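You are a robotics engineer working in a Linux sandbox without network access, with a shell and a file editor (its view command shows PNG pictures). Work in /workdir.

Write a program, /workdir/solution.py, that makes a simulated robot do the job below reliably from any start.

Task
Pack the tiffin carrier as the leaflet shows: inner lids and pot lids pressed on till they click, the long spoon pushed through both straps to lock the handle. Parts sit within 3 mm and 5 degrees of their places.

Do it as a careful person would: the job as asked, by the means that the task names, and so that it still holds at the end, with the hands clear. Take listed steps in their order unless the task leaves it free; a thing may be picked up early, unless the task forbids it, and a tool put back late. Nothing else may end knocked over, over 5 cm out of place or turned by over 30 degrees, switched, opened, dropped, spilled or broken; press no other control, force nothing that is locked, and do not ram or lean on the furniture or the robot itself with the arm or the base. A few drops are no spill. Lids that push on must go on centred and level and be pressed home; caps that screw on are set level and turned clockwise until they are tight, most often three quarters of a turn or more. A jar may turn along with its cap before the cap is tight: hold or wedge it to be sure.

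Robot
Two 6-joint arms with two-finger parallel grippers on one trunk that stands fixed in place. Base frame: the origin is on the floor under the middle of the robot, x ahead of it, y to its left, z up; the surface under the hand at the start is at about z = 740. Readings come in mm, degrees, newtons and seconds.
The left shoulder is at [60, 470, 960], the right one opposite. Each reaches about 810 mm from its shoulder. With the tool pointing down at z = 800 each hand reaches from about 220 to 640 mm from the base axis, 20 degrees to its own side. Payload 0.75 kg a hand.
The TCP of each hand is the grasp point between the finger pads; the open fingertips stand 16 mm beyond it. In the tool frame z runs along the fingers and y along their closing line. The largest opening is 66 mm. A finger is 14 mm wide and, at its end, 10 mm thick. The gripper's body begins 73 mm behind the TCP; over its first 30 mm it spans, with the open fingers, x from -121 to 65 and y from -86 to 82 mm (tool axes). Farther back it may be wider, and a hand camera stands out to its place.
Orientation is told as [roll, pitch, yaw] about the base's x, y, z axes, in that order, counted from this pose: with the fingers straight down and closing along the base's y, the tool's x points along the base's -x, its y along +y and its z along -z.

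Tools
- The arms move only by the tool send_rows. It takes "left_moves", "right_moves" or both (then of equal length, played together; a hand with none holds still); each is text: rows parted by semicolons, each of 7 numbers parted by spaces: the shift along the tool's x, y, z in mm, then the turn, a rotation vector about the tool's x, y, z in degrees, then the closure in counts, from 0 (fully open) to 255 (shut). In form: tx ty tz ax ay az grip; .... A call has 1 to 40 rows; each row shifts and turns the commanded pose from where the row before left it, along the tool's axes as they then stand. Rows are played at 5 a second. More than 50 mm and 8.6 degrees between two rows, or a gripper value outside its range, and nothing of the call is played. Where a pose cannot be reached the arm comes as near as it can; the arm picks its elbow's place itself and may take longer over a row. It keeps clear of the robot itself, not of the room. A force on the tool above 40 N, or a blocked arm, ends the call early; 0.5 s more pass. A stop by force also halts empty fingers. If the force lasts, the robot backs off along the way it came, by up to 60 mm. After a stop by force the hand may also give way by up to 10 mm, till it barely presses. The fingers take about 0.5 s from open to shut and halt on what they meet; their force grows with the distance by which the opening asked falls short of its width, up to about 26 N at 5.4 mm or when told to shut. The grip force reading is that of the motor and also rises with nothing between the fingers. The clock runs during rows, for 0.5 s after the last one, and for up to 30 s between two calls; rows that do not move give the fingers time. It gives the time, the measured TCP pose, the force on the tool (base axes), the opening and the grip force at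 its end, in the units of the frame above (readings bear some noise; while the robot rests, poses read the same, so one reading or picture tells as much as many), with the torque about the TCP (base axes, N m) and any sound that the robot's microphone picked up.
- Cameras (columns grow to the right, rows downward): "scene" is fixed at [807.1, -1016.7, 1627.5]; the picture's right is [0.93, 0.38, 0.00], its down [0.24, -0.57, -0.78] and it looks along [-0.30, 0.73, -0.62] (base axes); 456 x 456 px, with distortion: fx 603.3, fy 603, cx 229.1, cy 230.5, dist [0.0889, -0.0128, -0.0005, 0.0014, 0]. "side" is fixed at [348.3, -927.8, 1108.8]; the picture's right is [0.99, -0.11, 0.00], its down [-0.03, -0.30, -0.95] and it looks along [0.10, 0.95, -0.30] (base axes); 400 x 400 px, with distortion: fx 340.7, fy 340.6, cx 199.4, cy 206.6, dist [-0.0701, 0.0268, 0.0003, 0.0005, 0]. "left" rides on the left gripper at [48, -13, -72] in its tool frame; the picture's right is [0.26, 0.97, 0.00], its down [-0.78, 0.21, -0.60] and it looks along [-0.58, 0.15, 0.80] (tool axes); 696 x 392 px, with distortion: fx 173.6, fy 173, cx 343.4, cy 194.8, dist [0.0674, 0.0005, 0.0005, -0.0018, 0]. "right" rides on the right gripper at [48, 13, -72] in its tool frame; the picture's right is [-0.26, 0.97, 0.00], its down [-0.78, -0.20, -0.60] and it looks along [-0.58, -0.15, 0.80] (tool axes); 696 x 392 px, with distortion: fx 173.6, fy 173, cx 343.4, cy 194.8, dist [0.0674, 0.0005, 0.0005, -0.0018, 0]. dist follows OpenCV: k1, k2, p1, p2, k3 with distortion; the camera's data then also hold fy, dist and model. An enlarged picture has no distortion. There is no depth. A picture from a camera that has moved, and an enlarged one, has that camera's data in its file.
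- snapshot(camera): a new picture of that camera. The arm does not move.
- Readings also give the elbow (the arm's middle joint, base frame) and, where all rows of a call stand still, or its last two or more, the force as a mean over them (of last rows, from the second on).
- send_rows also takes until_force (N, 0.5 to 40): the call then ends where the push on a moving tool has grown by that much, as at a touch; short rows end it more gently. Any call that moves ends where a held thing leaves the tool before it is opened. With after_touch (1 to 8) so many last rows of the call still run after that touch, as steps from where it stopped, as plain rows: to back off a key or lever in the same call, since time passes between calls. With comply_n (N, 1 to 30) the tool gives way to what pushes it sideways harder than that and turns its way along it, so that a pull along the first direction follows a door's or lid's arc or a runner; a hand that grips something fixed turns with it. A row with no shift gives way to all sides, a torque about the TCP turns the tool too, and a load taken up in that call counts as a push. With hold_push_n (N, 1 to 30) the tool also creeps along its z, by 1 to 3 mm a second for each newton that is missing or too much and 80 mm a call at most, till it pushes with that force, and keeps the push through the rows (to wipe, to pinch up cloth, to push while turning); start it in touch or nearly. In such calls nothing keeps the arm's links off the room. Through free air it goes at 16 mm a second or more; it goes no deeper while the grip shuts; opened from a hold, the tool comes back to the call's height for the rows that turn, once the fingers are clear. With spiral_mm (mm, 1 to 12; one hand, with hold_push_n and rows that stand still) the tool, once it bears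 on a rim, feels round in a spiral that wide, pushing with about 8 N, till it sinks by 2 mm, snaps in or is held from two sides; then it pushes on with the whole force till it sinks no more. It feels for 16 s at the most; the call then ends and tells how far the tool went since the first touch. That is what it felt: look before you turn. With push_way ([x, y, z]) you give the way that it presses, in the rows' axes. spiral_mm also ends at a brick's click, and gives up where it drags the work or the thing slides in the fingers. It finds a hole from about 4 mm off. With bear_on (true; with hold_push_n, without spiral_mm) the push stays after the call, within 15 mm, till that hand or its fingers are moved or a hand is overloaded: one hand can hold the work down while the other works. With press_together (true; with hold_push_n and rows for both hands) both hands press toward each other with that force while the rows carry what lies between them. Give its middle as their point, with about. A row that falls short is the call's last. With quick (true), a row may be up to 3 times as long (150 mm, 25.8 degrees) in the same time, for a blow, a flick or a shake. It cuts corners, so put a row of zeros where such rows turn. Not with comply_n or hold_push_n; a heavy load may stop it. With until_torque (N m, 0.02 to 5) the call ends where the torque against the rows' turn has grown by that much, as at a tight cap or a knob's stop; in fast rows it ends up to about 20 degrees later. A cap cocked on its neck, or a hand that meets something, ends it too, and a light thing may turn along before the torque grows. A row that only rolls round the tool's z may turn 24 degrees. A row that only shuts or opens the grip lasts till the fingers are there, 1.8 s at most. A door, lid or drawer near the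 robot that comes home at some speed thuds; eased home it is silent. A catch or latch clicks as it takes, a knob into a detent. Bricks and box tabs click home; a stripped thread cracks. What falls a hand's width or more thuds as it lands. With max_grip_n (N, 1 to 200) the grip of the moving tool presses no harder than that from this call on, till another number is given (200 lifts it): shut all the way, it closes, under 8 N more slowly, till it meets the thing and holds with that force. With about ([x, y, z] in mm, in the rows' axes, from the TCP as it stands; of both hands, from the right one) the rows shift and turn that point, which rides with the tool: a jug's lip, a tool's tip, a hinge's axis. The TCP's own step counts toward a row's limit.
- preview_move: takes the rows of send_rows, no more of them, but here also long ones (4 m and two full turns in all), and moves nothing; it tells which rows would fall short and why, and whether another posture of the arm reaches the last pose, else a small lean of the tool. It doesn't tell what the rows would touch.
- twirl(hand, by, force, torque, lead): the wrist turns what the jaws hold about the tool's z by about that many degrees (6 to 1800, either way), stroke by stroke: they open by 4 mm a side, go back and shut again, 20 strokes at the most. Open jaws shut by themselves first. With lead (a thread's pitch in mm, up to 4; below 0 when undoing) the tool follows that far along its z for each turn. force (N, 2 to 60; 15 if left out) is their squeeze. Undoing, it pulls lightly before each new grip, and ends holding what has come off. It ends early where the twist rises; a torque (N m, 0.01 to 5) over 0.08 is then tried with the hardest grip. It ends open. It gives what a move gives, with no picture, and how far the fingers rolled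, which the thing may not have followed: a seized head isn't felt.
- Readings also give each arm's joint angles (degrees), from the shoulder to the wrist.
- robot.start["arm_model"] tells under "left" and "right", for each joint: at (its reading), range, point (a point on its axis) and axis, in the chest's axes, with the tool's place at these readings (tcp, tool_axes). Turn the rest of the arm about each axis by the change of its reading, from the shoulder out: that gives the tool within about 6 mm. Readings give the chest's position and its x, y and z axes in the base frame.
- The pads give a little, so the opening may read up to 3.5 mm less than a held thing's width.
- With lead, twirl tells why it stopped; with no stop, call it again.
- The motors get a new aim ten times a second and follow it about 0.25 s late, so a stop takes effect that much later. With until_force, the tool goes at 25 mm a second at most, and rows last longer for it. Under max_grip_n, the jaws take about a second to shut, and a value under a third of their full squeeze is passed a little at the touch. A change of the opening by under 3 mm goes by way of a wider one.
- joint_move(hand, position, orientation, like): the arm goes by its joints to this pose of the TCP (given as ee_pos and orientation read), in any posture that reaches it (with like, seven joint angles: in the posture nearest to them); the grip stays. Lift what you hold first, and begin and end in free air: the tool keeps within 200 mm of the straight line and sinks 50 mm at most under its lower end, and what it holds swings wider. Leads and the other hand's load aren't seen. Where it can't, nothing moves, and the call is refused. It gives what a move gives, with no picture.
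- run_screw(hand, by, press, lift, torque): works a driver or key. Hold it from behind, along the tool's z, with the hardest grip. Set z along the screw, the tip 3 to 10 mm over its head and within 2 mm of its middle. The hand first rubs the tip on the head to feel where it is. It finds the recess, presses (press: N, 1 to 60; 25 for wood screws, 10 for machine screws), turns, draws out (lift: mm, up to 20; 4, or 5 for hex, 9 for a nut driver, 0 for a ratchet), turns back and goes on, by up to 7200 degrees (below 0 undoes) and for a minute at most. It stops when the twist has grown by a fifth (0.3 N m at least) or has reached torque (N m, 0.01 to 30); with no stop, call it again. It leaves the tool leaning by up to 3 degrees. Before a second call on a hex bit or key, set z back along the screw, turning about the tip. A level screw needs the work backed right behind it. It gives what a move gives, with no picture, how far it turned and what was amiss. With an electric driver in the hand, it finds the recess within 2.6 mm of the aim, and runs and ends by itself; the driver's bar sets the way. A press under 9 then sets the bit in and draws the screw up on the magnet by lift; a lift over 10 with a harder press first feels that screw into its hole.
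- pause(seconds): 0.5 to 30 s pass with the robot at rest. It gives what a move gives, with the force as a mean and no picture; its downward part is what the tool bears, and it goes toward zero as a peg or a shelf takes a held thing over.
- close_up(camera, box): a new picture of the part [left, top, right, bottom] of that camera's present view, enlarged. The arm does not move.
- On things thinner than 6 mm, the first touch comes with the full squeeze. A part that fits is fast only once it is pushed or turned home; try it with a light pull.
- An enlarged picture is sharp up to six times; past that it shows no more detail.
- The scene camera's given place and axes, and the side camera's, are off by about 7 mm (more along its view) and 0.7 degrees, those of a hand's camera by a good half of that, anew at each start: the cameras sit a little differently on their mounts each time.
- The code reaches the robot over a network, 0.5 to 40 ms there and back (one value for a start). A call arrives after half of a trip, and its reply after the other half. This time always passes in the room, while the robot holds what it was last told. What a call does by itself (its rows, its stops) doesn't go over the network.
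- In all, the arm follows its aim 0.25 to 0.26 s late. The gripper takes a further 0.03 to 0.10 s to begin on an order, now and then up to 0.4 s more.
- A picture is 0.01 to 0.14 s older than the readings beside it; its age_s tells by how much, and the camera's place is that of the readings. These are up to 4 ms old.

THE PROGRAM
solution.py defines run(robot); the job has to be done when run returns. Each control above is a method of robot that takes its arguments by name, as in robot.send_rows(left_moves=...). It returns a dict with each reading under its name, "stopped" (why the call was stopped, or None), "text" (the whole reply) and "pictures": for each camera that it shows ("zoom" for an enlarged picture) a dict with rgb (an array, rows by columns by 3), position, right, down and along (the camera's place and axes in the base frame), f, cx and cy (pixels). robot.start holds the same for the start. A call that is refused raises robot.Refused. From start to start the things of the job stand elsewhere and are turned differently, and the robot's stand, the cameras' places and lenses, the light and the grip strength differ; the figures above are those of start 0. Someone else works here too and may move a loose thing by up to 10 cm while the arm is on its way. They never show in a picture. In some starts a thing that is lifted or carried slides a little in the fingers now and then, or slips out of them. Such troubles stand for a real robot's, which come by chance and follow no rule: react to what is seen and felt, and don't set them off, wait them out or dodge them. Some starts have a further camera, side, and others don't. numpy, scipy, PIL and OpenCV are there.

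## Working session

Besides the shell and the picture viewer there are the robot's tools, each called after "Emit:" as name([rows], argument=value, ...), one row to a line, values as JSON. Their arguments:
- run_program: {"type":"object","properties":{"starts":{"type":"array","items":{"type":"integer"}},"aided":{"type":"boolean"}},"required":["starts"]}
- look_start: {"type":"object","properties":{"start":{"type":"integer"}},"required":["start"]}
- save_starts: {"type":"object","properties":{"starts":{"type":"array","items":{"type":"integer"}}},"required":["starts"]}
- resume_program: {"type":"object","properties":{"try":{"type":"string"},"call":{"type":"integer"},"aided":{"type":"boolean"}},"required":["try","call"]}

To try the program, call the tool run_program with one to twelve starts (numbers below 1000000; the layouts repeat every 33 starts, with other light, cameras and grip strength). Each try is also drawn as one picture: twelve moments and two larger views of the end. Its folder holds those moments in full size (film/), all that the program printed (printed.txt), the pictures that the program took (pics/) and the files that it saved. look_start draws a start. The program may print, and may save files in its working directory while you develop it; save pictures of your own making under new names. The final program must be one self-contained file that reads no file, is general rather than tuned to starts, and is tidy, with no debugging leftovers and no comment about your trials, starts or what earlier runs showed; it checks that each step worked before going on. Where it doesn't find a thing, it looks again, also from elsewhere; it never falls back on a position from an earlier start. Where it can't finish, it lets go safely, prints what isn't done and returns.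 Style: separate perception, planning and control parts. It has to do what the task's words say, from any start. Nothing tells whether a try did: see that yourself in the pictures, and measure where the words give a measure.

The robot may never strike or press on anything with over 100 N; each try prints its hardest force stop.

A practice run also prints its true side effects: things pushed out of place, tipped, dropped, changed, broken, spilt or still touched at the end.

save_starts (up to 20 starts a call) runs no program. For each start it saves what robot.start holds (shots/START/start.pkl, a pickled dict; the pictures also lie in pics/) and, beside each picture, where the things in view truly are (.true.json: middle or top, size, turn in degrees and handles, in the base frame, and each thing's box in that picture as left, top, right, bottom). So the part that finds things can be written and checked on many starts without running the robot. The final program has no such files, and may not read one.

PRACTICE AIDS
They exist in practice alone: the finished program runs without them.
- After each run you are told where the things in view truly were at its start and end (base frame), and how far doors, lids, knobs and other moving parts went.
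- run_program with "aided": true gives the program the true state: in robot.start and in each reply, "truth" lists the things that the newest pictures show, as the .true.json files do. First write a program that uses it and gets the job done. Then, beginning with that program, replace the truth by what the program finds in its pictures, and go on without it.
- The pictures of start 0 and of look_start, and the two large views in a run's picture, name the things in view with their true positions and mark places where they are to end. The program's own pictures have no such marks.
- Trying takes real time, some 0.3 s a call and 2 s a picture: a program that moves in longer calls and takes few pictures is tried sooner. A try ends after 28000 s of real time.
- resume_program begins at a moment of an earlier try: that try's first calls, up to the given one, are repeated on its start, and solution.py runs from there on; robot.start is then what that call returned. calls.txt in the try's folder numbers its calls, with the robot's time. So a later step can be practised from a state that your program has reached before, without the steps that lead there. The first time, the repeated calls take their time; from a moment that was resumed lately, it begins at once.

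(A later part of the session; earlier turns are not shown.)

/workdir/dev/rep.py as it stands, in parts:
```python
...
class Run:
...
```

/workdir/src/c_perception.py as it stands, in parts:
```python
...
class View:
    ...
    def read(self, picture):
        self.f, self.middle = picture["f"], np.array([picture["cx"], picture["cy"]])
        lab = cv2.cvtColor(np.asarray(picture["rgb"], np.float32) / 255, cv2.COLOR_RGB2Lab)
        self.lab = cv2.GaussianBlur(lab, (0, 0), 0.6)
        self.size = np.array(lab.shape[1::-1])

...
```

```bash
cd /workdir; for s in 0 4 10 16; do echo "--- $s"; awk '/== pick handle/{p=1} p' runs/025_start$s/log.txt | cut -c1-260; done
```

```text
--- 0
[611 852] == pick handle right rating 27 tilt 36 heading -79>101 
[616 868]    MISHAP something has been moved 
[654 930] survey missing [] board (462.6 16.1) l(0.5 -0.7 0.3 -2.9 -1.4 -1.2)(3.1 0.2 -4.2) r(-0.3 -0.1 0.5 -0.6 0.2 -3.7)(2.2 7.6 -2.0)
[654 930]     rasam tier(416.7 15.9 852.7) dal tier(416.8 16.4 803.7) rice tier(417.8 17.3 754.7) empty tier(415.2 16.5 901.7) carrier lid(414.8 15.9 950.7) rasam tier's inner lid(417.1 15.3 883.7) dal tier's inner lid(415.9 16.3 834.7) frame(416.4 16.9 750.7)
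[654 930] == pick handle right rating 27 tilt 33 heading -85>98 
[664 956]      glide (-0.6 -0.8 -1.8)
[665 957]    grasp: seen-survey (-0.9 -1.2 -2.3) tool err (0.3 -0.1 2.4) width 14.8 2215/74 249/77 467/82
[668 960]    lifted hand(-0.3 -0.4 1.4)(-0.5 0.2 0.2) lean 1.7/0 w 14.8 125/76
[668 960]      route 66 high 36
[672 972]    align (-1.6 -68.0 41.0) ERR(0.4 -1.0 -2.0) hand(0.6 -0.2 1.0)(-0.1 1.0 0.5) lean 1.2/1 fr (416.4 15.4 753.6) 0.2 -89.9 244/74 203/95
[678 978]    align* (-1.4 2.8 30.8) ERR(-0.4 -0.2 -0.2) hand(0.4 -0.4 0.7)(0.6 -2.4 -1.4) lean 2.5/3 fr (417.0 15.1 753.5) 0.1 -90.9 246/76 112/94 W4 W3 723/72 =723/75
[681 983]      glide (0.2 -0.3 -0.3)
[682 984]      bear 0 (1.6 -0.9 5.1) F (2.6 3.5 4.3)
[683 985]      bear 0 (1.6 -0.9 5.1) F (3.1 2.8 4.9)
[684 986]      bear 0 (1.3 0.5 5.1) F (4.0 6.7 1.6)
[685 986]      bear 0 (0.2 0.3 5.0) F (5.5 6.9 3.4)
[686 987]      bear 0 (-0.0 -1.5 5.1) F (-2.9 -4.0 -1.0)
[687 988]      bear 0 (0.4 -1.9 5.4) F (-4.4 -5.4 -2.4)
[688 989]      bear 0 (0.2 -2.2 4.9) F (-4.0 -5.2 -2.6)
[689 989]      bear 0 (-1.4 -1.3 3.2) F (-4.5 -4.6 -2.5)
[690 990]      bear 0 (-0.6 -2.6 3.0) F (-5.3 -7.0 -2.8)
[691 991]      bear 0 (0.0 -1.2 -0.4) F (4.6 5.6 1.4)
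[692 992]      bear 0 (-0.1 -0.4 1.3) F (3.3 6.1 0.6)
[693 993]      bear 0 (-0.0 -1.2 -1.1) F (4.9 6.8 0.5)
[694 994]      bear 0 (-0.1 -0.8 -1.4) F (3.5 5.0 2.2)
[695 995]      bear 0 (0.2 0.2 4.3) F (2.1 2.0 6.1)
[701 998]    inspect True stack 0,0 -1,-1 -1,-0 0,-1 | (-0.0 0.5 -0.9) 0.3 TRUE(-1.0 1.0 0.0) tilt 0 frame (415.0 20.0) -90.0 137/91 W3 W4 730/66 =732/69
[701 998] == pick spoon right rating 18 tilt 41 heading 80>89 
[713 1018]      glide (1.0 0.6 0.4)
[714 1019]    grasp: seen-survey (-0.6 -0.4 3.6) tool err (-1.1 -0.7 0.2) width 28.2 134/91 268/92
[717 1022]    lifted hand(0.1 -1.5 -0.2)(2.4 -0.1 0.6) lean 8.5/11 w 28.2 72/93
[717 1022]      route 42 high 20
[720 1027]    align (-11.6 -175.4 6.6) ERR(-10.8 -0.4 1.6) hand(1.4 -8.5 0.7)(0.0 0.0 5.9) lean 1.2/2 fr (416.7 13.1 753.1) 0.3 -90.5 88/76 338/68
[722 1030]      glide (0.3 0.5 -0.4)
[726 1030]    align* (5.9 -153.5 0.3) ERR(-3.4 2.5 2.3) hand(-0.8 7.7 0.4)(0.1 0.9 -4.0) lean 0.7/2 fr (416.7 12.9 753.0) 0.2 -90.7 84/61 250/62 W2 W5 FAIL270/57 =276/68
[732 1039]      glide (0.9 0.4 0.0)
[736 1039]    align* (-10.7 -129.7 3.0) ERR(-13.5 10.3 2.0) hand(1.1 -8.8 3.2)(1.2 2.0 5.2) lean 1.9/3 fr (419.6 13.1 753.2) 0.3 -89.5 86/76 FAIL294/50 WFAIL10 WFAIL19 86/74 =86/72
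[738 1044]      glide (0.1 -0.7 0.5)
[742 1044]    align* (-3.2 -156.4 1.4) ERR(-3.8 2.6 1.4) hand(-0.8 9.7 -2.9)(-0.4 -1.4 -5.6) lean 1.4/2 fr (418.2 14.6 753.1) 0.2 -88.9 86/70 313/66 W3 W6 297/62 =299/65
[748 1053]      glide (2.1 -0.1 -0.7)
[752 1053]    align* (1.5 -128.5 1.7) ERR(-2.0 11.6 1.7) hand(-1.2 1.3 1.6)(0.2 1.6 -0.7) lean 1.6/4 fr (421.0 15.0 752.4) 0.4 -88.6 146/62 FAIL315/50 WFAIL9 WFAIL19 146/63 =143/63
[754 1060]      glide (-1.5 0.6 -0.9)
[758 1060]    align* (3.4 -14.0 2.7) ERR(2.4 2.1 1.7) hand(-0.0 7.2 5.4)(-3.8 4.1 -5.5) lean 5.0/3 fr (420.9 -2.9 753.9) 0.3 -92.7 126/68 379/65 WFAIL7 WFAIL8 172/68 =170/66
[764 1068]      glide (2.3 -3.6 0.0)
[768 1068]    align* (-3.7 -15.4 2.6) ERR(-4.2 -0.4 3.6) hand(2.3 -6.3 4.2)(-0.6 2.0 4.0) lean 1.2/2 fr (420.3 -1.8 754.7) 1.0 -94.0 118/83 464/71 W4 W4 218/68 =222/63
[770 1073]      glide (-1.3 -0.6 0.3)
[774 1073]    align* (-5.6 -35.6 1.0) ERR(-2.9 0.4 1.0) hand(0.4 1.4 -4.6)(1.3 -3.3 -0.6) lean 1.5/1 fr (420.4 -2.3 753.1) 0.4 -93.3 129/72 510/72 W4 W4 265/66 =259/70
[780 1082]      glide (-1.1 0.9 -0.8)
[784 1082]    align* (-1.6 -4.5 1.6) ERR(-2.8 1.5 3.6) hand(0.4 0.0 2.4)(4.4 2.0 0.2) lean 4.7/5 fr (420.6 -2.0 753.1) 0.2 -93.2 116/85 390/77 W3 W5 227/68 =226/74
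[786 1087]      glide (-0.4 1.2 -0.1)
[792 1090]    inspect False stack 2,1 2,1 1,1 1,0 | (-1.9 -3.8 -0.5) 9.9 TRUE(-1.0 1.2 -3.0) tilt 11 frame (418.0 4.0) -93.0 736/66 W4 W1 358/72 =360/71
[792 1090] == pick spoon right rating 32 tilt 8 heading 88>87 again
[800 1102]    inspect True stack 2,1 2,1 1,1 1,0 | (-1.3 -0.5 -2.7) 11.8 TRUE(-1.0 1.2 -3.0) tilt 11 frame (418.0 4.0) -93.0 473/69 698/69 W4 W1 223/81 =207/81
[802 1110] end cpu 286
--- 4
[653 956] == pick handle left rating 25 tilt 41 heading -106>-106 
[665 976]      glide (0.3 -0.9 -1.1)
[666 977]    grasp: seen-survey (2.5 -1.4 -0.5) tool err (0.3 1.0 1.5) width 14.6 264/77 480/77
[669 980]    lifted hand(-0.5 0.2 2.2)(-0.2 1.7 -0.9) lean 3.0/0 w 14.6 105/85
[669 980]      route 49 high 37
[672 987]    align (-6.6 -61.0 49.0) ERR(1.4 -1.0 1.0) hand(0.3 0.1 0.1)(0.1 -0.3 -0.2) lean 0.5/2 fr (473.4 123.8 751.6) 0.2 -90.4 210/81 FAIL0/0
[678 992]    align* (0.1 2.8 33.1) ERR(0.1 0.8 0.1) hand(1.3 0.1 0.6)(-0.2 -2.4 1.4) lean 2.6/3 fr (473.7 122.3 752.9) 0.2 -90.6 206/75 52/84 WFAIL5 W1 425/72 =421/72
[681 997]      glide (0.3 0.3 -0.5)
[682 998]      bear 0 (-0.1 -0.8 -0.8) F (0.3 0.8 0.5)
[683 999]      bear 0 (-0.1 -0.7 -1.4) F (0.2 -0.3 -0.1)
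[684 1000]      bear 0 (0.7 -0.4 -1.5) F (0.5 0.3 0.5)
[685 1001]      bear 0 (-0.1 0.2 -1.1) F (0.6 0.2 0.8)
[686 1002]      bear 0 (1.3 -0.8 4.5) F (-1.3 1.7 7.9)
[692 1005]    inspect True stack 2,1 2,0 1,0 1,1 | (-2.4 -0.2 -3.3) 1.1 TRUE(1.0 0.0 0.0) tilt 0 frame (465.0 121.0) -90.0 40/100 WFAIL14 W3 437/76 =440/80
[692 1005] == pick spoon right rating 25 tilt 40 heading 85>89 
[705 1026]      glide (0.3 0.8 1.4)
[706 1026]    grasp: seen-survey (-0.1 -0.7 3.6) tool err (-2.3 -0.5 -0.1) width 28.0 134/84 268/89
[709 1029]    lifted hand(-0.4 0.0 -0.4)(0.5 -0.1 -0.3) lean 11.6/12 w 28.0 122/96
[709 1029]      route 41 high 19
[712 1035]    align (-1.7 -175.6 6.0) ERR(-1.1 0.4 1.0) hand(-0.5 0.2 -1.0)(0.7 -0.3 0.1) lean 1.2/1 fr (473.9 120.4 751.9) 0.3 -91.0 244/79 543/66
[714 1038]      glide (1.1 -0.2 -0.3)
[718 1038]    align* (-0.8 -154.0 -1.2) ERR(-0.1 1.0 0.8) hand(-0.7 0.1 -0.5)(1.0 -0.2 0.0) lean 1.6/1 fr (473.3 120.5 752.5) 0.2 -90.6 244/79 514/66 W2 WFAIL3 361/79 =361/80
[724 1045]      glide (1.1 -0.2 0.2)
[728 1045]    align* (-0.5 -127.3 -0.8) ERR(0.2 2.7 0.2) hand(-1.3 0.2 -1.2)(2.3 -0.3 0.0) lean 2.4/2 fr (473.9 120.3 752.6) 0.2 -90.7 220/82 567/64 W2 WFAIL3 321/81 =334/78
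[730 1052]      glide (-0.3 0.1 1.0)
[734 1052]    align* (-0.8 -33.1 2.3) ERR(0.0 2.0 2.3) hand(-0.2 -0.5 1.6)(-3.8 1.0 0.6) lean 3.7/4 fr (473.3 121.0 752.6) 0.2 -90.6 120/80 448/74 W2 W5 251/64 =251/66
[740 1061]      glide (-1.3 -0.5 -1.2)
[744 1061]    align* (-2.2 -6.9 1.5) ERR(-1.4 1.1 4.5) hand(-0.2 -0.5 2.4)(-0.1 1.8 0.6) lean 1.5/1 fr (473.5 122.3 752.2) 0.1 -90.7 136/69 383/72 W2 W4 237/66 =239/73
[746 1066]      glide (-0.7 0.9 -0.1)
[752 1069]    inspect True stack 2,1 2,0 1,0 1,1 | (-0.8 -0.6 1.2) 1.5 TRUE(1.0 0.2 -3.0) tilt 0 frame (465.0 121.0) -90.0 662/65 W11 W11 324/73 =323/77
[753 1076] end cpu 315
--- 10
[590 825] == pick handle right rating 27 tilt 36 heading -63>101 
[602 845]      glide (-0.1 -0.1 -0.3)
[603 846]    grasp: seen-survey (-2.0 -1.7 -4.4) tool err (0.1 -0.5 1.7) width 14.7 272/77 499/75
[606 849]    lifted hand(-0.9 -1.1 2.0)(-1.1 1.7 0.8) lean 2.3/1 w 14.7 120/89
[606 849]      route 63 high 35
[609 859]    align (-4.0 -66.1 34.9) ERR(-0.0 -0.1 -1.1) hand(1.3 -0.2 -3.9)(-2.9 -1.2 -0.4) lean 4.0/6 fr (463.4 -31.6 751.2) 0.4 -90.1 229/72 222/81
[615 864]    align* (-0.8 -1.9 31.3) ERR(1.2 -2.9 -0.7) hand(3.6 0.4 -0.0)(0.1 -3.1 -3.0) lean 3.8/4 fr (462.7 -29.6 751.0) 0.3 -91.0 230/78 120/87 W4 WFAIL0 470/66 =475/74
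[618 869]      glide (1.0 -1.1 0.2)
[619 870]      bear 0 (1.4 0.4 4.2) F (2.1 2.9 6.4)
[620 871]      bear 0 (1.3 0.4 4.3) F (2.0 2.7 5.6)
[621 872]      bear 0 (0.5 1.2 4.6) F (3.7 4.0 1.1)
[622 872]      bear 0 (0.7 0.3 2.9) F (2.7 4.0 -0.6)
[623 873]      bear 0 (0.8 -1.4 2.7) F (-2.5 -3.0 -2.3)
[624 874]      bear 0 (0.6 -1.2 3.3) F (-1.2 -4.7 -2.8)
[625 874]      bear 0 (1.1 -2.4 3.0) F (-4.2 -5.5 -2.7)
[626 875]      bear 0 (2.5 -3.6 3.1) F (-3.0 -6.5 -1.6)
[627 876]      bear 0 (3.4 -4.5 3.0) F (-4.9 -7.0 -2.7)
[628 877]      bear 0 (3.5 -2.8 2.8) F (2.7 2.8 2.0)
[629 878]      bear 0 (1.6 -0.9 -0.6) F (3.7 4.7 -0.4)
[630 878]      bear 0 (1.4 -1.1 1.0) F (1.6 2.3 -0.4)
[631 880]      bear 0 (1.5 -0.8 1.9) F (0.7 0.6 1.6)
[632 881]      bear 0 (1.3 -1.5 2.9) F (-0.3 0.2 1.2)
[633 882]      bear 0 (1.1 -1.9 3.8) F (0.4 -0.1 2.8)
[639 885]    inspect True stack -1,-1 0,-1 1,0 0,-2 | (3.3 -0.1 -0.3) 0.8 TRUE(1.0 -1.0 0.0) tilt 0 frame (465.0 -29.0) -90.0 87/93 W3 WFAIL0 463/68 =468/76
[639 885] == pick spoon right rating 24 tilt 40 heading 84>89 
[651 903]      glide (0.7 -0.4 -0.4)
[652 904]    grasp: seen-survey (-0.9 -1.0 2.6) tool err (0.3 -0.9 0.2) width 27.4 134/97 268/97
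[655 908]    lifted hand(0.3 -0.1 -6.4)(1.5 -4.4 -0.3) lean 10.7/11 w 27.3 83/90
[655 908]      route 40 high 19
[658 913]    align (-1.3 -171.2 2.2) ERR(-1.8 0.9 2.2) hand(0.1 -0.2 0.7)(-0.1 0.5 0.4) lean 0.5/1 fr (463.6 -32.6 751.3) 0.3 -91.2 188/76 385/81
[660 916]      glide (0.5 -0.9 0.1)
[664 916]    align* (-1.4 -155.8 -0.8) ERR(-1.7 1.2 1.2) hand(-0.2 0.1 -0.4)(0.5 -0.2 -0.3) lean 1.2/0 fr (463.7 -33.1 751.6) 0.3 -90.7 182/84 383/82 W2 WFAIL6 282/73 =285/83
[670 924]      glide (-0.0 0.6 -0.2)
[674 924]    align* (-1.1 -129.7 -0.4) ERR(-1.4 -0.7 1.6) hand(-0.0 0.1 -0.2)(0.2 -0.2 0.1) lean 0.7/0 fr (463.3 -32.2 751.5) 0.4 -90.6 172/81 426/77 W2 WFAIL5 248/70 =265/86
[676 931]      glide (0.0 0.1 0.5)
[680 931]    align* (-1.8 -32.7 0.3) ERR(-3.0 -0.7 2.3) hand(-0.6 -1.7 -0.2)(-0.3 -0.0 1.7) lean 0.4/1 fr (463.5 -30.8 751.5) 0.4 -90.6 104/84 357/84 W2 WFAIL3 201/72 =206/72
[686 938]      glide (4.8 -5.9 2.5)
[690 938]    align* (0.4 -18.2 1.3) ERR(-3.5 -4.2 0.3) hand(-0.0 0.2 0.8)(0.0 0.7 -0.4) lean 0.7/1 fr (463.9 -27.8 753.2) 1.3 -89.7 78/83 298/79 W2 W4 FAIL279/58 =FAIL276/55
[692 944]      glide (-0.2 -0.2 0.9)
[696 944]    align* (-2.8 -34.4 2.2) ERR(-2.6 -3.4 2.2) hand(1.9 0.2 0.7)(0.3 0.1 -0.5) lean 0.7/1 fr (464.7 -30.3 751.7) 0.3 -89.6 160/74 319/82 W2 W2 281/72 =288/74
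[702 952]      glide (-0.1 0.5 -0.3)
[706 952]    align* (1.2 -3.3 1.4) ERR(-0.6 -1.3 4.4) hand(-1.6 1.4 0.8)(0.4 0.9 -0.7) lean 0.9/1 fr (464.3 -29.8 751.2) 0.2 -89.6 72/76 284/84 W2 W2 225/62 =225/64
[708 956]      glide (0.9 0.1 1.2)
[714 959]    inspect True stack -1,-1 -0,-1 0,0 -1,-2 | (-0.7 -0.5 1.7) 11.8 TRUE(-1.0 0.9 -3.0) tilt 11 frame (466.0 -29.0) -89.0 636/76 W3 W3 362/74 =361/75
[715 965] end cpu 248
--- 16
[601 908] == pick handle right rating 27 tilt 36 heading -79>101 
[614 931]      glide (-1.3 -1.1 -1.4)
[615 932]    grasp: seen-survey (-0.1 -1.2 -2.2) tool err (-0.3 -0.7 2.2) width 14.9 248/72 491/76
[618 935]    lifted hand(-0.1 -1.6 2.4)(-0.6 1.7 0.9) lean 3.0/1 w 14.9 127/84
[618 935]      route 64 high 38
[622 947]    align (-1.3 -65.4 40.7) ERR(-1.3 -0.4 1.7) hand(0.6 -0.1 0.3)(-0.0 -0.0 0.0) lean 0.4/3 fr (411.5 20.0 750.1) 0.3 -89.8 246/78 212/90
[628 952]    align* (0.5 1.5 30.9) ERR(-0.5 0.5 -0.1) hand(0.8 -0.1 0.5)(-0.3 -2.9 -1.8) lean 2.8/3 fr (411.8 19.2 752.9) 0.1 -90.3 248/76 110/85 WFAIL3 W2 459/70 =465/72
[631 957]      glide (0.0 -1.7 0.1)
[632 958]      bear 0 (0.8 -0.5 1.5) F (0.6 0.6 0.5)
[633 959]      bear 0 (-0.2 0.0 1.0) F (0.2 1.6 0.9)
[634 960]      bear 0 (-0.3 -0.1 1.5) F (0.2 1.1 1.3)
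[635 962]      bear 0 (-0.3 0.5 3.9) F (0.1 0.2 1.0)
[636 963]      bear 0 (-0.3 0.5 4.2) F (0.5 1.1 1.6)
[642 965]    inspect True stack 1,-2 0,-1 0,0 1,-3 | (1.4 -1.6 -0.5) 1.3 TRUE(1.0 -1.0 0.0) tilt 0 frame (414.0 20.0) -90.0 106/94 WFAIL3 W3 449/70 =433/70
[642 965] == pick spoon right rating 19 tilt 40 heading 82>90 
[654 982]      glide (-0.3 -0.1 -0.1)
[655 982]    grasp: seen-survey (0.5 0.8 3.2) tool err (-0.4 -0.6 0.6) width 27.3 136/95 270/95
[658 985]    lifted hand(-0.3 0.2 -0.2)(0.9 0.0 0.1) lean 10.3/11 w 27.3 121/90
[658 985]      route 41 high 19
[661 991]    align (-3.3 -174.5 4.4) ERR(-1.6 2.5 2.4) hand(-0.3 0.1 -0.3)(-0.3 -0.0 0.0) lean 0.9/2 fr (413.0 17.7 751.9) 0.1 -90.8 244/81 631/65
[663 993]      glide (-0.6 0.3 -0.9)
[667 993]    align* (-1.6 -154.1 -2.8) ERR(-1.9 2.9 -0.8) hand(-1.1 0.1 -1.0)(-0.1 -0.2 0.0) lean 0.7/1 fr (413.2 18.3 752.5) 0.1 -90.9 245/84 641/65 WFAIL3 W4 328/87 =337/87
[673 1000]      glide (-0.3 0.8 0.0)
[677 1000]    align* (-0.7 -130.0 0.2) ERR(-1.0 1.1 1.2) hand(0.5 -0.0 -0.5)(0.5 -0.6 -0.1) lean 0.7/1 fr (412.9 18.9 752.0) 0.3 -90.7 219/87 656/68 WFAIL4 WFAIL4 221/87 =221/86
[679 1007]      glide (-0.9 -0.6 -0.6)
[683 1007]    align* (-0.7 -33.2 0.4) ERR(-0.9 0.8 1.4) hand(0.0 -0.1 0.9)(-1.0 0.4 0.0) lean 1.0/1 fr (412.8 19.8 752.1) 0.2 -90.5 128/78 553/78 WFAIL3 W4 175/84 =176/82
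[689 1014]      glide (0.6 -0.3 0.0)
[693 1014]    align* (3.0 -6.2 0.9) ERR(1.8 0.8 2.9) hand(-0.2 2.3 1.1)(-0.5 0.9 -1.6) lean 0.8/0 fr (413.0 20.8 752.4) 0.2 -90.3 116/71 464/76 WFAIL2 W4 162/69 =164/71
[695 1019]      glide (-0.9 -0.3 0.4)
[699 1019]    align* (-1.2 -31.2 -0.3) ERR(-1.4 1.8 1.7) hand(-0.3 -2.5 -1.5)(-0.6 -1.0 1.7) lean 1.2/0 fr (413.0 19.6 752.4) 0.1 -90.5 124/79 570/76 WFAIL1 W4 172/84 =175/82
[705 1026]      glide (-0.1 0.2 -1.1)
[709 1026]    align* (2.2 -6.3 0.1) ERR(1.0 1.7 3.1) hand(-0.1 2.1 1.5)(-1.5 0.9 -1.6) lean 1.6/1 fr (412.9 20.7 752.4) 0.1 -90.4 110/63 457/80 WFAIL1 W4 153/80 =153/76
[711 1030]      glide (0.7 -1.4 0.5)
[717 1034]    inspect True stack 1,-2 0,-1 0,0 1,-3 | (0.7 -0.7 1.2) 9.0 TRUE(3.0 0.4 -3.0) tilt 11 frame (414.0 20.0) -90.0 688/78 WFAIL3 W3 234/76 =228/79
[718 1040] end cpu 286
```

```bash
cd /workdir; awk '/== pick empty/{p=1} /== pick carrier/{p=0} p' runs/025_start16/log.txt | cut -c1-260; cat dev/ev.py dev/rep.py dev/show.py
```

```text
[256 375] == pick empty tier right rating 31 tilt 15 heading 80>90 
[269 400]      glide (1.3 1.0 0.3)
[270 401]    grasp: seen-survey (0.2 0.8 0.5) tool err (-1.7 -0.9 -0.2) width 2.3 142/95 274/95
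[273 404]    lifted hand(-0.7 1.4 -0.8)(-0.1 0.9 1.3) lean 1.1/1 w 2.3 101/90
[273 404]      route 27 high 22
[276 410]    align (-134.0 -3.6 19.8) ERR(-3.6 -0.9 2.8) hand(-0.3 0.2 -0.1)(0.7 0.3 -0.2) lean 0.5/1 fr (415.2 20.8 750.0) 0.1 -88.3 202/83 265/73
[279 413]    align (-29.0 -0.4 18.6) ERR(0.4 -0.7 1.6) hand(0.1 -0.2 -0.3)(-0.3 -0.1 0.0) lean 0.1/0 fr (411.1 19.9 750.7) 0.2 -87.3 202/78 204/86
[286 418]    align* (0.9 -0.1 14.6) ERR(-0.8 0.3 1.6) hand(-0.1 -0.0 0.1)(-0.2 0.1 0.1) lean 0.3/1 fr (411.3 18.9 751.1) 0.5 -88.8 152/80 264/74 WFAIL5 WFAIL5 151/80 =148/81
[289 423]      glide (-1.7 0.4 0.3)
[290 424]      bear 2 (-1.1 0.4 1.0) F (0.3 0.5 8.9)
[294 428]      glide (-0.9 -0.0 2.0)
[295 429]      bear 2 (-1.1 1.3 0.9) F (1.1 1.8 12.7)
[299 432]      glide (-0.7 1.0 0.2)
[300 434]      bear 2 (-1.1 0.5 0.8) F (0.5 -0.3 11.3)
[306 437]    inspect True stack 1,-1 0,-1 0,-1 0,0 | (-0.0 -0.1 0.8) 0.3 TRUE(0.0 0.0 0.0) tilt 0 frame (414.0 20.0) -90.0 206/90 WFAIL2 W6 306/83 =299/86
[306 437] == pick cashew pot right rating 22 tilt 1 heading -91>10 
[318 462]      glide (1.5 -0.8 0.3)
[319 463]    grasp: seen-survey (0.5 -0.7 0.7) tool err (-0.8 1.5 -0.5) width 3.4 126/93 222/94
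[322 466]    lifted hand(6.3 -4.5 -2.5)(-3.1 -7.1 4.7) lean 19.8/21 w 3.0 52/82
[322 466]      route 59 high 47
[325 474]    align (-112.5 -3.2 65.2) ERR(0.8 0.2 3.7) hand(0.4 0.4 0.1)(0.3 -0.9 0.0) lean 0.4/1 fr (410.6 21.4 749.7) 0.2 -91.4 106/96 153/73
[328 476]    align (-35.4 1.1 65.6) ERR(0.5 0.4 5.1) hand(0.3 0.6 1.1)(-0.4 0.3 -0.5) lean 0.6/1 fr (410.9 19.9 749.7) 0.2 -90.0 106/91 259/70
[335 483]    align* (0.9 0.6 4.7) ERR(2.2 1.0 0.2) hand(-0.4 -1.2 -2.2)(0.8 -0.9 0.9) lean 1.3/2 fr (412.2 19.7 752.5) 0.6 -86.5 108/93 211/79 WFAIL4 WFAIL2 108/92 =108/92
[338 488]      glide (0.2 -0.8 1.2)
[339 489]      bear 2 (0.3 -0.0 0.4) F (0.7 3.5 10.0)
[345 493]    inspect True stack 1,-2 -0,-1 -0,-1 1,-3 | (0.5 0.5 1.0) 0.3 TRUE(1.3 -0.6 0.5) tilt 0 frame (414.0 20.0) -90.0 274/79 WFAIL3 W3 289/95 =282/94
[345 493] == pick spice pot right rating 20 tilt 30 heading 75>96 
[357 514]      glide (-0.1 0.3 0.6)
[358 515]    grasp: seen-survey (-0.3 -0.0 1.2) tool err (-1.9 -0.4 -0.5) width 3.3 126/98 222/98
[361 518]    lifted hand(-1.7 5.7 -0.6)(4.1 2.6 4.9) lean 5.4/6 w 3.0 51/96
[361 518]      route 45 high 24
[364 525]    align (-111.7 -4.7 60.6) ERR(1.6 1.0 0.1) hand(0.0 0.6 -1.3)(-0.2 1.0 0.2) lean 1.2/2 fr (409.1 18.8 753.2) 0.3 -90.4 104/88 382/83
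[367 528]    align (-32.5 -4.0 65.4) ERR(0.7 -0.4 -0.1) hand(0.3 0.2 -0.5)(0.0 0.1 0.0) lean 0.2/2 fr (411.0 19.7 752.3) 0.2 -88.1 104/84 277/96
[374 534]    align* (0.5 1.3 15.5) ERR(1.0 -0.0 -0.0) hand(-0.1 -0.0 -0.4)(-0.5 0.7 -0.1) lean 1.0/2 fr (410.5 19.9 752.5) 0.1 -89.1 104/95 207/90 WFAIL5 W3 157/92 =157/91
[377 539]      glide (0.2 -1.0 -3.4)
[378 541]      bear 2 (-0.0 -0.9 -0.1) F (0.1 -0.5 5.7)
[384 545]    inspect True stack 1,-2 0,-1 0,-1 1,-3 | (0.1 -2.1 1.1) 0.4 TRUE(0.7 -2.0 0.5) tilt 0 frame (414.0 20.0) -90.0 242/99 WFAIL4 W4 320/98 =319/98
[384 545] == pick pot lid right rating 26 tilt 0 heading 0>20 
[396 578]      glide (1.8 1.1 0.6)
[397 579]    grasp: seen-survey (0.9 0.6 0.8) tool err (-1.8 1.1 -0.2) width 13.0 66/100 127/100
[400 582]    lifted hand(0.2 1.5 0.1)(1.5 0.2 -0.2) lean 1.8/1 w 13.0 38/100
[400 582]    put down at (346.8 -118.2 750.0)
[400 582]      route 18 high 0
[405 588]      glide (-0.4 0.2 0.3)
[406 590]      bear 4 (0.4 0.2 2.9) F (0.6 0.2 15.9)
[408 593] == pick pot lid left rating 26 tilt 30 heading -30>-70 
[420 620]      glide (0.7 -0.8 -0.6)
[421 621]    grasp: seen-survey (1.6 0.5 1.4) tool err (-1.2 -0.2 1.0) width 12.3 38/100 66/100 128/97
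[424 624]    lifted hand(0.7 -0.8 0.9)(-0.6 -0.3 -0.0) lean 0.8/0 w 12.3 34/100
[424 624]      route 27 high 23
[427 630]    align (-116.2 1.8 54.1) ERR(-0.2 -1.2 0.1) hand(-0.2 0.0 0.1)(0.1 -0.0 -0.0) lean 1.1/1 fr (413.7 21.0 752.0) 0.6 -90.0 68/100 385/70 208/95
[430 634]    align (-33.9 -0.4 48.1) ERR(0.1 -0.4 0.1) hand(-0.3 0.1 0.0)(-0.1 0.3 -0.0) lean 0.3/0 fr (412.8 20.1 751.8) 0.3 -90.2 69/100 245/87 136/97
[437 639]    align* (-1.0 -0.4 15.0) ERR(-0.0 -1.4 2.0) hand(0.2 -0.3 0.7)(-1.7 -1.4 0.0) lean 2.2/0 fr (413.2 20.7 752.3) 0.4 -90.2 68/100 174/90 WFAIL5 W3 95/100 =95/100 88/92
[440 645]      glide (0.0 -0.4 -1.1)
[441 647]    !! None snap
[441 647]      bear 5 (0.4 -0.6 0.9) F (0.7 -0.1 13.4)
[442 648]      bear 2 (-0.0 -0.7 1.5) F (1.5 -2.4 1.3)
[444 648]    align (1.1 0.3 1.2) ERR(-0.5 1.7 1.2) hand(0.0 0.0 0.0)(0.0 0.0 -0.0) lean 0.3/0 fr (413.4 19.3 752.5) 0.1 -90.0 FAIL16/100 143/87
[450 652]    inspect True stack 1,-2 0,-1 0,-1 1,-3 | (-0.2 -0.3 0.5) 0.1 TRUE(1.3 0.1 0.0) tilt 0 frame (414.0 20.0) -90.0 212/91 WFAIL3 W2 96/100 =96/100
[450 652] == pick pot lid right rating 26 tilt 30 heading 80>70 
[463 676]      glide (0.7 0.8 -0.5)
[464 677]    grasp: seen-survey (0.2 0.5 0.6) tool err (-0.9 -1.2 1.0) width 12.6 66/100 130/100
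[467 680]    lifted hand(1.2 -0.3 0.7)(-0.3 -0.9 -0.4) lean 1.0/1 w 12.6 35/100
[467 680]      route 51 high 30
[470 688]    align (-114.5 -0.9 41.2) ERR(-0.5 0.1 0.2) hand(-0.1 -0.3 0.1)(-0.1 0.0 0.0) lean 0.9/1 fr (410.6 20.9 753.0) 0.4 -90.1 70/100 298/82 206/98
[473 691]    align (-33.4 -1.1 45.4) ERR(-0.4 -0.1 1.4) hand(0.0 0.0 0.0)(0.2 0.3 -0.0) lean 1.0/1 fr (412.4 19.4 752.3) 0.1 -89.6 70/100 221/93 138/98
[480 697]    align* (1.7 1.0 16.1) ERR(-0.3 1.0 1.1) hand(0.0 0.4 0.2)(1.6 -0.2 -0.0) lean 1.6/0 fr (411.0 19.8 752.7) 0.3 -89.9 70/100 171/92 WFAIL3 W3 91/100 =91/100 98/89
[483 703]      glide (-0.8 0.7 -0.6)
[484 705]    !! None snap
[484 705]      bear 5 (-0.1 1.0 0.6) F (1.2 0.6 13.4)
[485 706]      bear 2 (0.1 0.5 2.3) F (-2.9 -4.4 -2.0)
[487 706]    align (0.1 0.6 2.3) ERR(0.4 1.3 0.3) hand(0.2 0.5 0.1)(0.0 -0.5 -0.0) lean 0.2/0 fr (411.2 19.2 752.9) 0.3 -89.8 42/90 148/85
[493 709]    inspect True stack 1,-2 -0,-1 0,0 1,-3 | (-0.3 -1.7 0.6) 0.1 TRUE(0.7 -2.0 0.0) tilt 0 frame (414.0 20.0) -90.0 201/98 WFAIL3 W4 101/100 =101/100
# ev.py runs... : replay the all-round fits and compare with the truth
exec(open('/workdir/dev/rep.py').read())
import warnings; warnings.simplefilter('ignore')
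STEP={s.name:s for s in leaflet()}
def true_rel(tr,th):
    c=[t for t in tr if NAME.get(t['name'],t['name']) in (th.name,th.kind)]; f=[t for t in tr if t['name']=='carrier frame']
    if not c or not f: return None
    t=min(c,key=lambda t:norm(np.array(t['centre'])-th.place)); return np.array(t['centre'])-[*f[0]['centre'][:2],750],f[0]['yaw'],t['yaw']
def err(t,th,tr):
    x=true_rel(tr,th)
    if x is None: return np.full(4,np.nan)
    F=t.frame.pose; mid=apply(th.pose,[0,0,-1.5 if th.kind=='spoon' else th.shape.height/2]); e=apply(inv(F),mid)-upright(F)[:3,:3].T@x[0]
    return np.r_[e,deg(wrap(2*(yaw_of(th.pose)-yaw_of(F)-rad(x[2]-x[1])))/2) if th.shape.turns else deg(wrap(2*(yaw_of(F)-rad(x[1])))/2)]
def replay(r,n,e,use=(0,1)):
    views=r.views(e['views']); t=table_of(e); th=t.things[e['thing']]; tr=sum((v.truth or [] for v in views),[]); t0=time.time()
    row=dict(run=r.name,n=n,step=e['step'],what='look' if th.packed else 'hover',logged=err(table_of(e,'after'),table_of(e,'after').things[e['thing']],tr))
    s=t.see_all_round(views[:2],[views[2+k] for k in use],th,e['spread'],e['pivot']); row.update(new=err(t,th,tr),ag=s.agreement,time=time.time()-t0,tiers=[err(t,x,tr) for x in t.things if x.packed and x.kind=='tier']); return row
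def table(rows):
  for what in('hover','look'):
    for st in STEP:
        R=[x for x in rows if x['what']==what and x['step']==st]
        if R:
            T=[x['tiers'][-1][:2] for x in R if x['tiers']] or [[0,0]]
            print(what,st[:12].ljust(12),len(R),*['%s %s max %s'%(k[:3],np.nanmean([x[k] for x in R],0),np.nanmax(np.abs([x[k] for x in R]),0)) for k in('logged','new')],'top',np.nanmean(T,0),np.nanmax(np.abs(T),0),'%.1fs'%np.mean([x['time'] for x in R]))
if __name__=='__main__':
  from multiprocessing import Pool
  def job(name): r=Run(name); return [replay(r,n,e) for n,e in r.round]
  rows=sum(Pool(2).map(job,sys.argv[1:]),[]); pickle.dump(rows,open('/tmp/ev.pkl','wb')); table(rows)
# replay of logged fits
exec(open('/workdir/dev/pv.py').read())
import pickle,glob,re
class Run:
    def __init__(s,name):
        s.name=name; s.d='/workdir/runs/'+name; s.ev=pickle.load(open(s.d+'/events.pkl','rb'))
        s.files=sorted(glob.glob(s.d+'/pics/*zoom.png'),key=lambda f:int(re.findall(r'(\d+)_zoom',f)[0]))
        s.pics={e['index']:e for k,n,e in s.ev if k=='pic'}
        for kind in('follow','round','stock','noway'): setattr(s,kind,[(n,e) for k,n,e in s.ev if k==kind])
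    def views(s,recs):
        out=[]; models={}
        for d in recs:
            p=dict(s.pics[d['index']]); p['rgb']=cv2.imread(s.files[d['index']-1])[...,::-1]
            if 'camera' in d: v=Watch(p,d['camera'],own)
            else:
                m=models.setdefault(p['cam'],ArmModel(p['cam'],d['told'])); m.error=d['error'].copy(); own=v=View(p,m,d['opening'])
            v.index=d['index']; v.truth=p['truth']; v.cam=p['cam']; out.append(v)
        return out
    def case(s,e):
        return s.views(e['views']),[(SHAPES[k],p) for k,p in e['parts']],[Target([(SHAPES[k],p) for k,p in ps],T,np.zeros(6)) for ps,T in e['others']]
def table_of(e,key='before'):
    t=Table(e['board']); t.things=[Thing(n,k,T.copy(),p,c) for n,k,T,p,c in e[key]]; return t
def shown(views,t,others):
    return [Match(v,t,[b for o in others for b in o.bodies(v)],[t],6) for v in views]
def drawn(views,table,which=lambda t:True):
    ms=[m for th in table.things if which(th) for m in shown(views,single(th.shape,th.pose,np.zeros(6)),table.blockers(th))]
    return [draw(v,ms) for v in views]
# show.py run n[:k:view] ... : replay the k-th follow at call n and draw that view; 'n' alone draws the all-round fit at call n
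exec(open('/workdir/dev/rep.py').read())
r=Run(sys.argv[1]); ims=[]
for a in sys.argv[2:]:
    if ':' not in a:
        e=[e for m,e in r.round if m==int(a)][0]; views=r.views(e['views']); t=table_of(e); th=t.things[e['thing']]
        s=t.see_all_round(views[:2],views[2:],th,e['spread'],e['pivot']); print(a,th.name,s.seen,'%.2f'%s.agreement,(inv(t.frame.pose)@th.pose)[:3,3]); ims+=drawn(views,t,lambda x:x.packed or x is th)[1:]; continue
    n,k,vi=(list(map(int,a.split(':')))+[-1])[:3]; e=[e for m,e in r.follow if m==n][k]
    views,parts,others=r.case(e); t=follow(views,parts,e['start'],e['spread'],others,e['pivot']); m=shown(views,t,others)
    print(a,[k for k,_ in e['parts']],t.seen,'%.2f'%t.agreement,t.error[:3],deg(t.error[3:]),'doubt',t.doubt[:3],deg(t.doubt[3:])); ims.append(draw(views[vi],m))
sheet(ims,3 if ":" not in a else 2,scale=.8 if ":" not in a else 1)
```

```bash
cd /workdir; export OMP_NUM_THREADS=1; python3 dev/show.py 025_start0 726 736 742; cat dev/pv.py | head -60
```

```text
726 spoon 269 0.58 [178.4  -0.7 238.6]
736 spoon 177 0.65 [152.7  -2.4 235.6]
742 spoon 298 0.67 [178.6  -5.2 237.6]
import sys,time; sys.path.insert(0,'/workdir/dev')
from data import *
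from scipy.optimize import least_squares
exec(''.join(open('/workdir/'+f).read() for f in ['src/a_geometry.py','src/b_things.py','src/c_perception.py','src/d_finding.py','src/e_planning.py','src/f_control.py','src/g_job.py','dev/truthworld.py']))
np.set_printoptions(precision=1,suppress=True,linewidth=200)
def toolpose(r,h): return pose(Rotation.from_euler('xyz',r[h+'_orientation'],degrees=True).as_matrix()@DOWN[:3,:3],r[h+'_ee_pos'])
def survey(run):
    log,pics=load(run); st=log[0][2]
    def told(h):
        m0=inv(toolpose(st,h))@camera_pose(st['pictures'][h])
        return m0@twist(np.median([untwist(inv(m0)@inv(toolpose(p['read'],h))@camera_pose(p)) for p in pics if p['cam']==h],0))
    models={h:ArmModel(h,told(h)) for h in('left','right')}
    V={h:[View(p,models[h],p['read'][h+'_grip_width']) for p in pics if p['cam']==h and 'dist' not in p][:11] for h in models}
    truth={(t['name'],tuple(t['centre'])):t for p in pics+[st] for t in p['truth'] or []}
    return models,V,list(truth.values())
def draw(view,matches=(),k=1,hulls=False):
    im=(255*cv2.cvtColor(view.lab,cv2.COLOR_Lab2BGR).clip(0,1)**.8).astype(np.uint8); im=cv2.resize(im,None,fx=k,fy=k,interpolation=cv2.INTER_CUBIC)
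    for m in matches:
        if m.view is view:
            ok=((np.abs(m.offsets)<2)&(m.strengths>.25)).any(1)
            for p,o in zip(m.pixels,ok): cv2.circle(im,tuple((((p+.5)*k-.5)*16).astype(int)),12,(0,255,0) if o else (0,0,255),-1,cv2.LINE_AA,4)
    if hulls:
        for h in finger_hulls(round(view.opening)):
            c=np.concatenate([np.linspace(a,b,12) for a in h.corners for b in h.corners]); C=apply(inv(view.model.mount()),c); C=C[C[:,2]>5]
            cv2.polylines(im,[cv2.convexHull((view.pixels(C)*k).astype(np.int32))],True,(0,255,255),1)
    return im
def sheet(ims,cols,out='/tmp/m.png',scale=1):
    h=max(i.shape[0] for i in ims); w=max(i.shape[1] for i in ims); ims=[np.pad(i,((0,h-i.shape[0]),(0,w-i.shape[1]),(0,0))) for i in ims]
    while len(ims)%cols: ims.append(ims[0]*0)
    cv2.imwrite(out,cv2.resize(np.vstack([np.hstack(ims[i:i+cols]) for i in range(0,len(ims),cols)]),None,fx=scale,fy=scale,interpolation=cv2.INTER_AREA))
```

View /tmp/m.png

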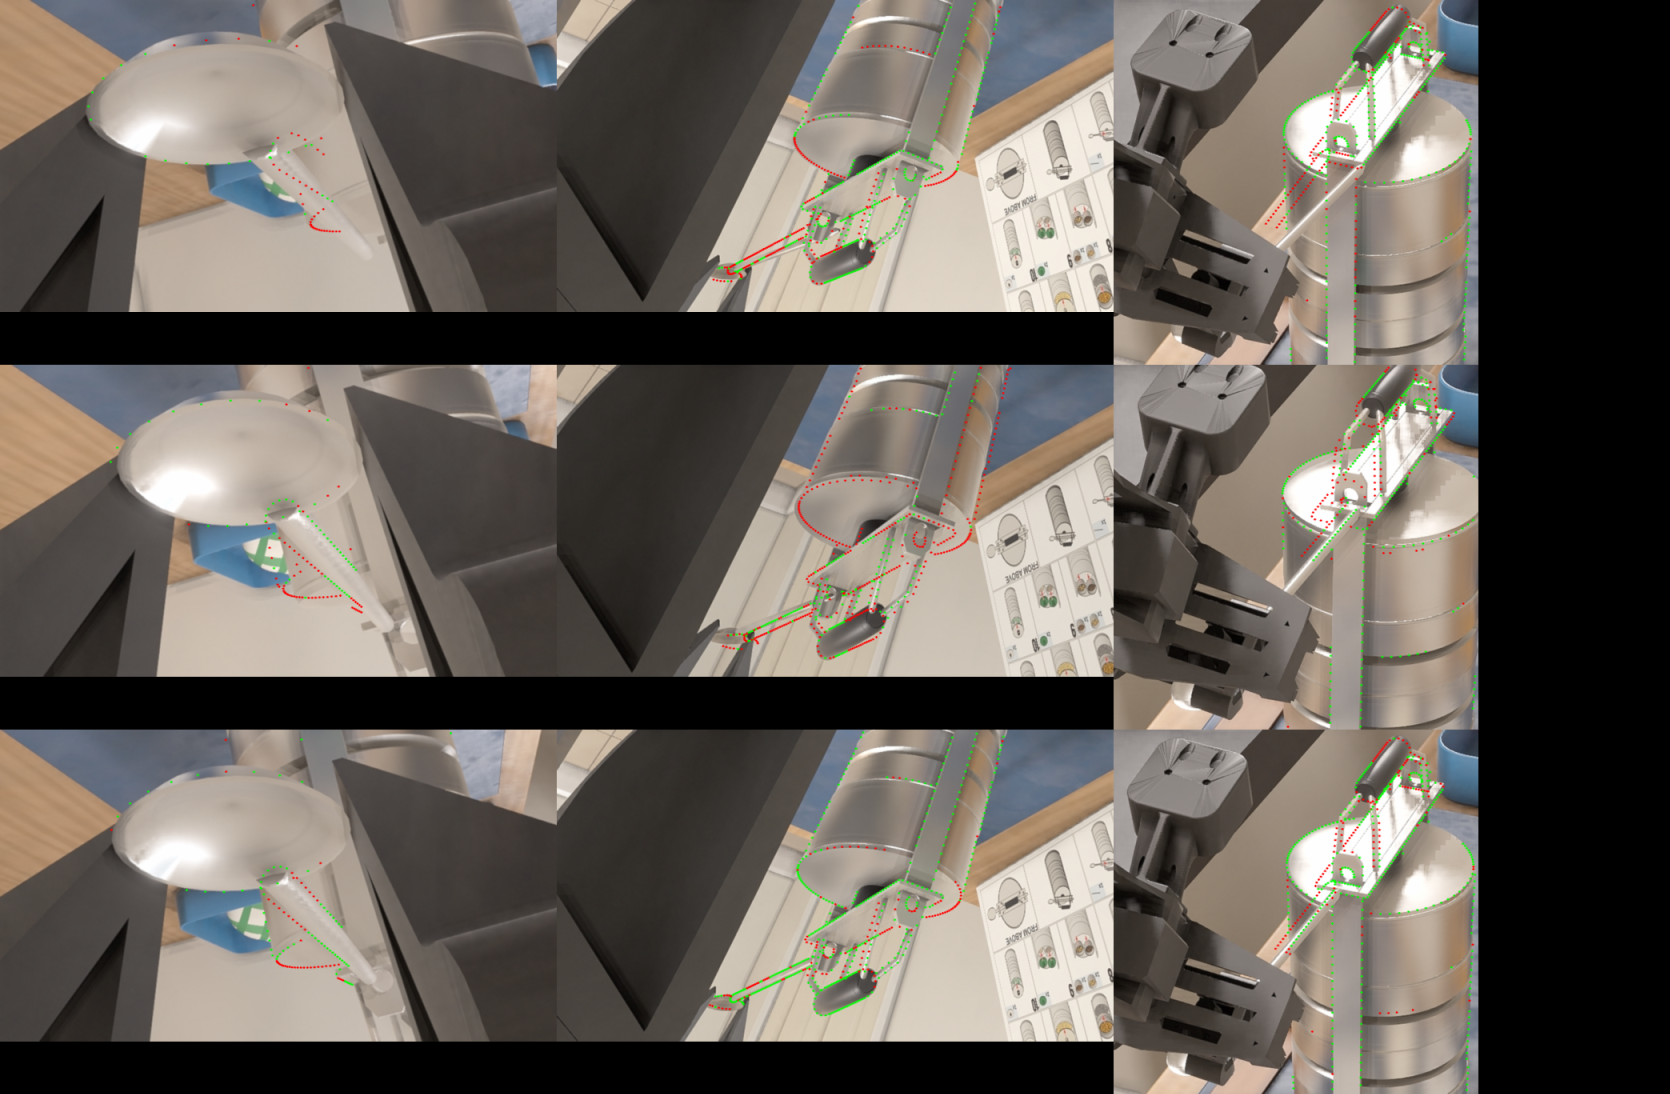

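```bash
cd /workdir; export OMP_NUM_THREADS=1; cat > /tmp/t1.py <<'E'
exec(open('/workdir/dev/rep.py').read())
r=Run(sys.argv[1]); a,b=int(sys.argv[2]),int(sys.argv[3])
for k,n,e in r.ev:
    if k=='pic' and a<=n<=b:
        print(n,e['cam'],[(t['name'][:8],t['centre'],t.get('tilt')) for t in e['truth'] or [] if any(w in t['name'] for w in sys.argv[4:])])
E
python3 /tmp/t1.py 025_start16 300 350 empty cashew rasam\ t; python3 dev/show.py 025_start16 335 345
```

```text
303 right [('rasam ti', [413.0, 19.0, 879.0], 0), ('empty ti', [414.0, 20.0, 928.0], 0), ('cashew p', [386.0, -420.0, 759.0], 23)]
304 right [('rasam ti', [413.0, 19.0, 879.0], 0), ('empty ti', [414.0, 20.0, 928.0], 0), ('cashew p', [386.0, -420.0, 759.0], 23)]
305 left [('rasam ti', [413.0, 19.0, 879.0], 0), ('empty ti', [414.0, 20.0, 928.0], 0), ('cashew p', [386.0, -420.0, 759.0], 23)]
306 scene [('rasam ti', [413.0, 19.0, 879.0], 0), ('empty ti', [414.0, 20.0, 928.0], 0), ('cashew p', [386.0, -420.0, 759.0], 23)]
310 right [('rasam ti', [412.0, 19.0, 879.0], 0), ('empty ti', [411.0, 19.0, 928.0], 0), ('cashew p', [386.0, -420.0, 759.0], 23)]
311 right [('rasam ti', [412.0, 19.0, 879.0], 0), ('empty ti', [411.0, 19.0, 928.0], 0), ('cashew p', [386.0, -420.0, 759.0], 23)]
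313 right [('rasam ti', [412.0, 19.0, 879.0], 0), ('empty ti', [411.0, 19.0, 928.0], 0), ('cashew p', [386.0, -420.0, 759.0], 23)]
322 right [('rasam ti', [412.0, 19.0, 879.0], 0), ('empty ti', [411.0, 19.0, 928.0], 0), ('cashew p', [389.0, -424.0, 792.0], 21)]
324 right [('rasam ti', [412.0, 19.0, 879.0], 0), ('empty ti', [411.0, 19.0, 928.0], 0), ('cashew p', [300.0, -10.0, 979.0], 1)]
325 right [('rasam ti', [412.0, 19.0, 879.0], 0), ('empty ti', [411.0, 19.0, 928.0], 0), ('cashew p', [300.0, -10.0, 979.0], 1)]
327 right [('rasam ti', [412.0, 19.0, 879.0], 0), ('empty ti', [411.0, 19.0, 928.0], 0), ('cashew p', [378.0, -6.0, 978.0], 1)]
328 right [('rasam ti', [412.0, 19.0, 879.0], 0), ('empty ti', [411.0, 19.0, 928.0], 0), ('cashew p', [378.0, -6.0, 978.0], 1)]
332 right [('rasam ti', [412.0, 19.0, 879.0], 0), ('empty ti', [411.0, 19.0, 928.0], 0), ('cashew p', [414.0, -7.0, 922.0], 2)]
333 right [('rasam ti', [412.0, 19.0, 879.0], 0), ('empty ti', [411.0, 19.0, 928.0], 0), ('cashew p', [414.0, -7.0, 922.0], 2)]
334 left [('rasam ti', [412.0, 19.0, 879.0], 0), ('empty ti', [411.0, 19.0, 928.0], 0), ('cashew p', [414.0, -7.0, 922.0], 2)]
335 scene [('rasam ti', [412.0, 19.0, 879.0], 0), ('empty ti', [411.0, 19.0, 928.0], 0), ('cashew p', [414.0, -7.0, 922.0], 2)]
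342 right [('rasam ti', [412.0, 19.0, 879.0], 0), ('empty ti', [411.0, 19.0, 928.0], 0), ('cashew p', [414.0, -8.0, 918.0], 0)]
343 right [('rasam ti', [412.0, 19.0, 879.0], 0), ('empty ti', [411.0, 19.0, 928.0], 0), ('cashew p', [414.0, -8.0, 918.0], 0)]
344 left [('rasam ti', [412.0, 19.0, 879.0], 0), ('empty ti', [411.0, 19.0, 928.0], 0), ('cashew p', [414.0, -8.0, 918.0], 0)]
345 scene [('rasam ti', [412.0, 19.0, 879.0], 0), ('empty ti', [411.0, 19.0, 928.0], 0), ('cashew p', [414.0, -8.0, 918.0], 0)]
349 right [('rasam ti', [412.0, 19.0, 879.0], 0), ('empty ti', [411.0, 19.0, 928.0], 0), ('cashew p', [414.0, -8.0, 918.0], 0)]
350 right [('rasam ti', [412.0, 19.0, 879.0], 0), ('empty ti', [411.0, 19.0, 928.0], 0), ('cashew p', [414.0, -8.0, 918.0], 0)]
335 cashew pot 138 0.88 [ 25.5  -0.3 159.6]
345 cashew pot 269 0.95 [ 26.8  -0.3 156.1]
```

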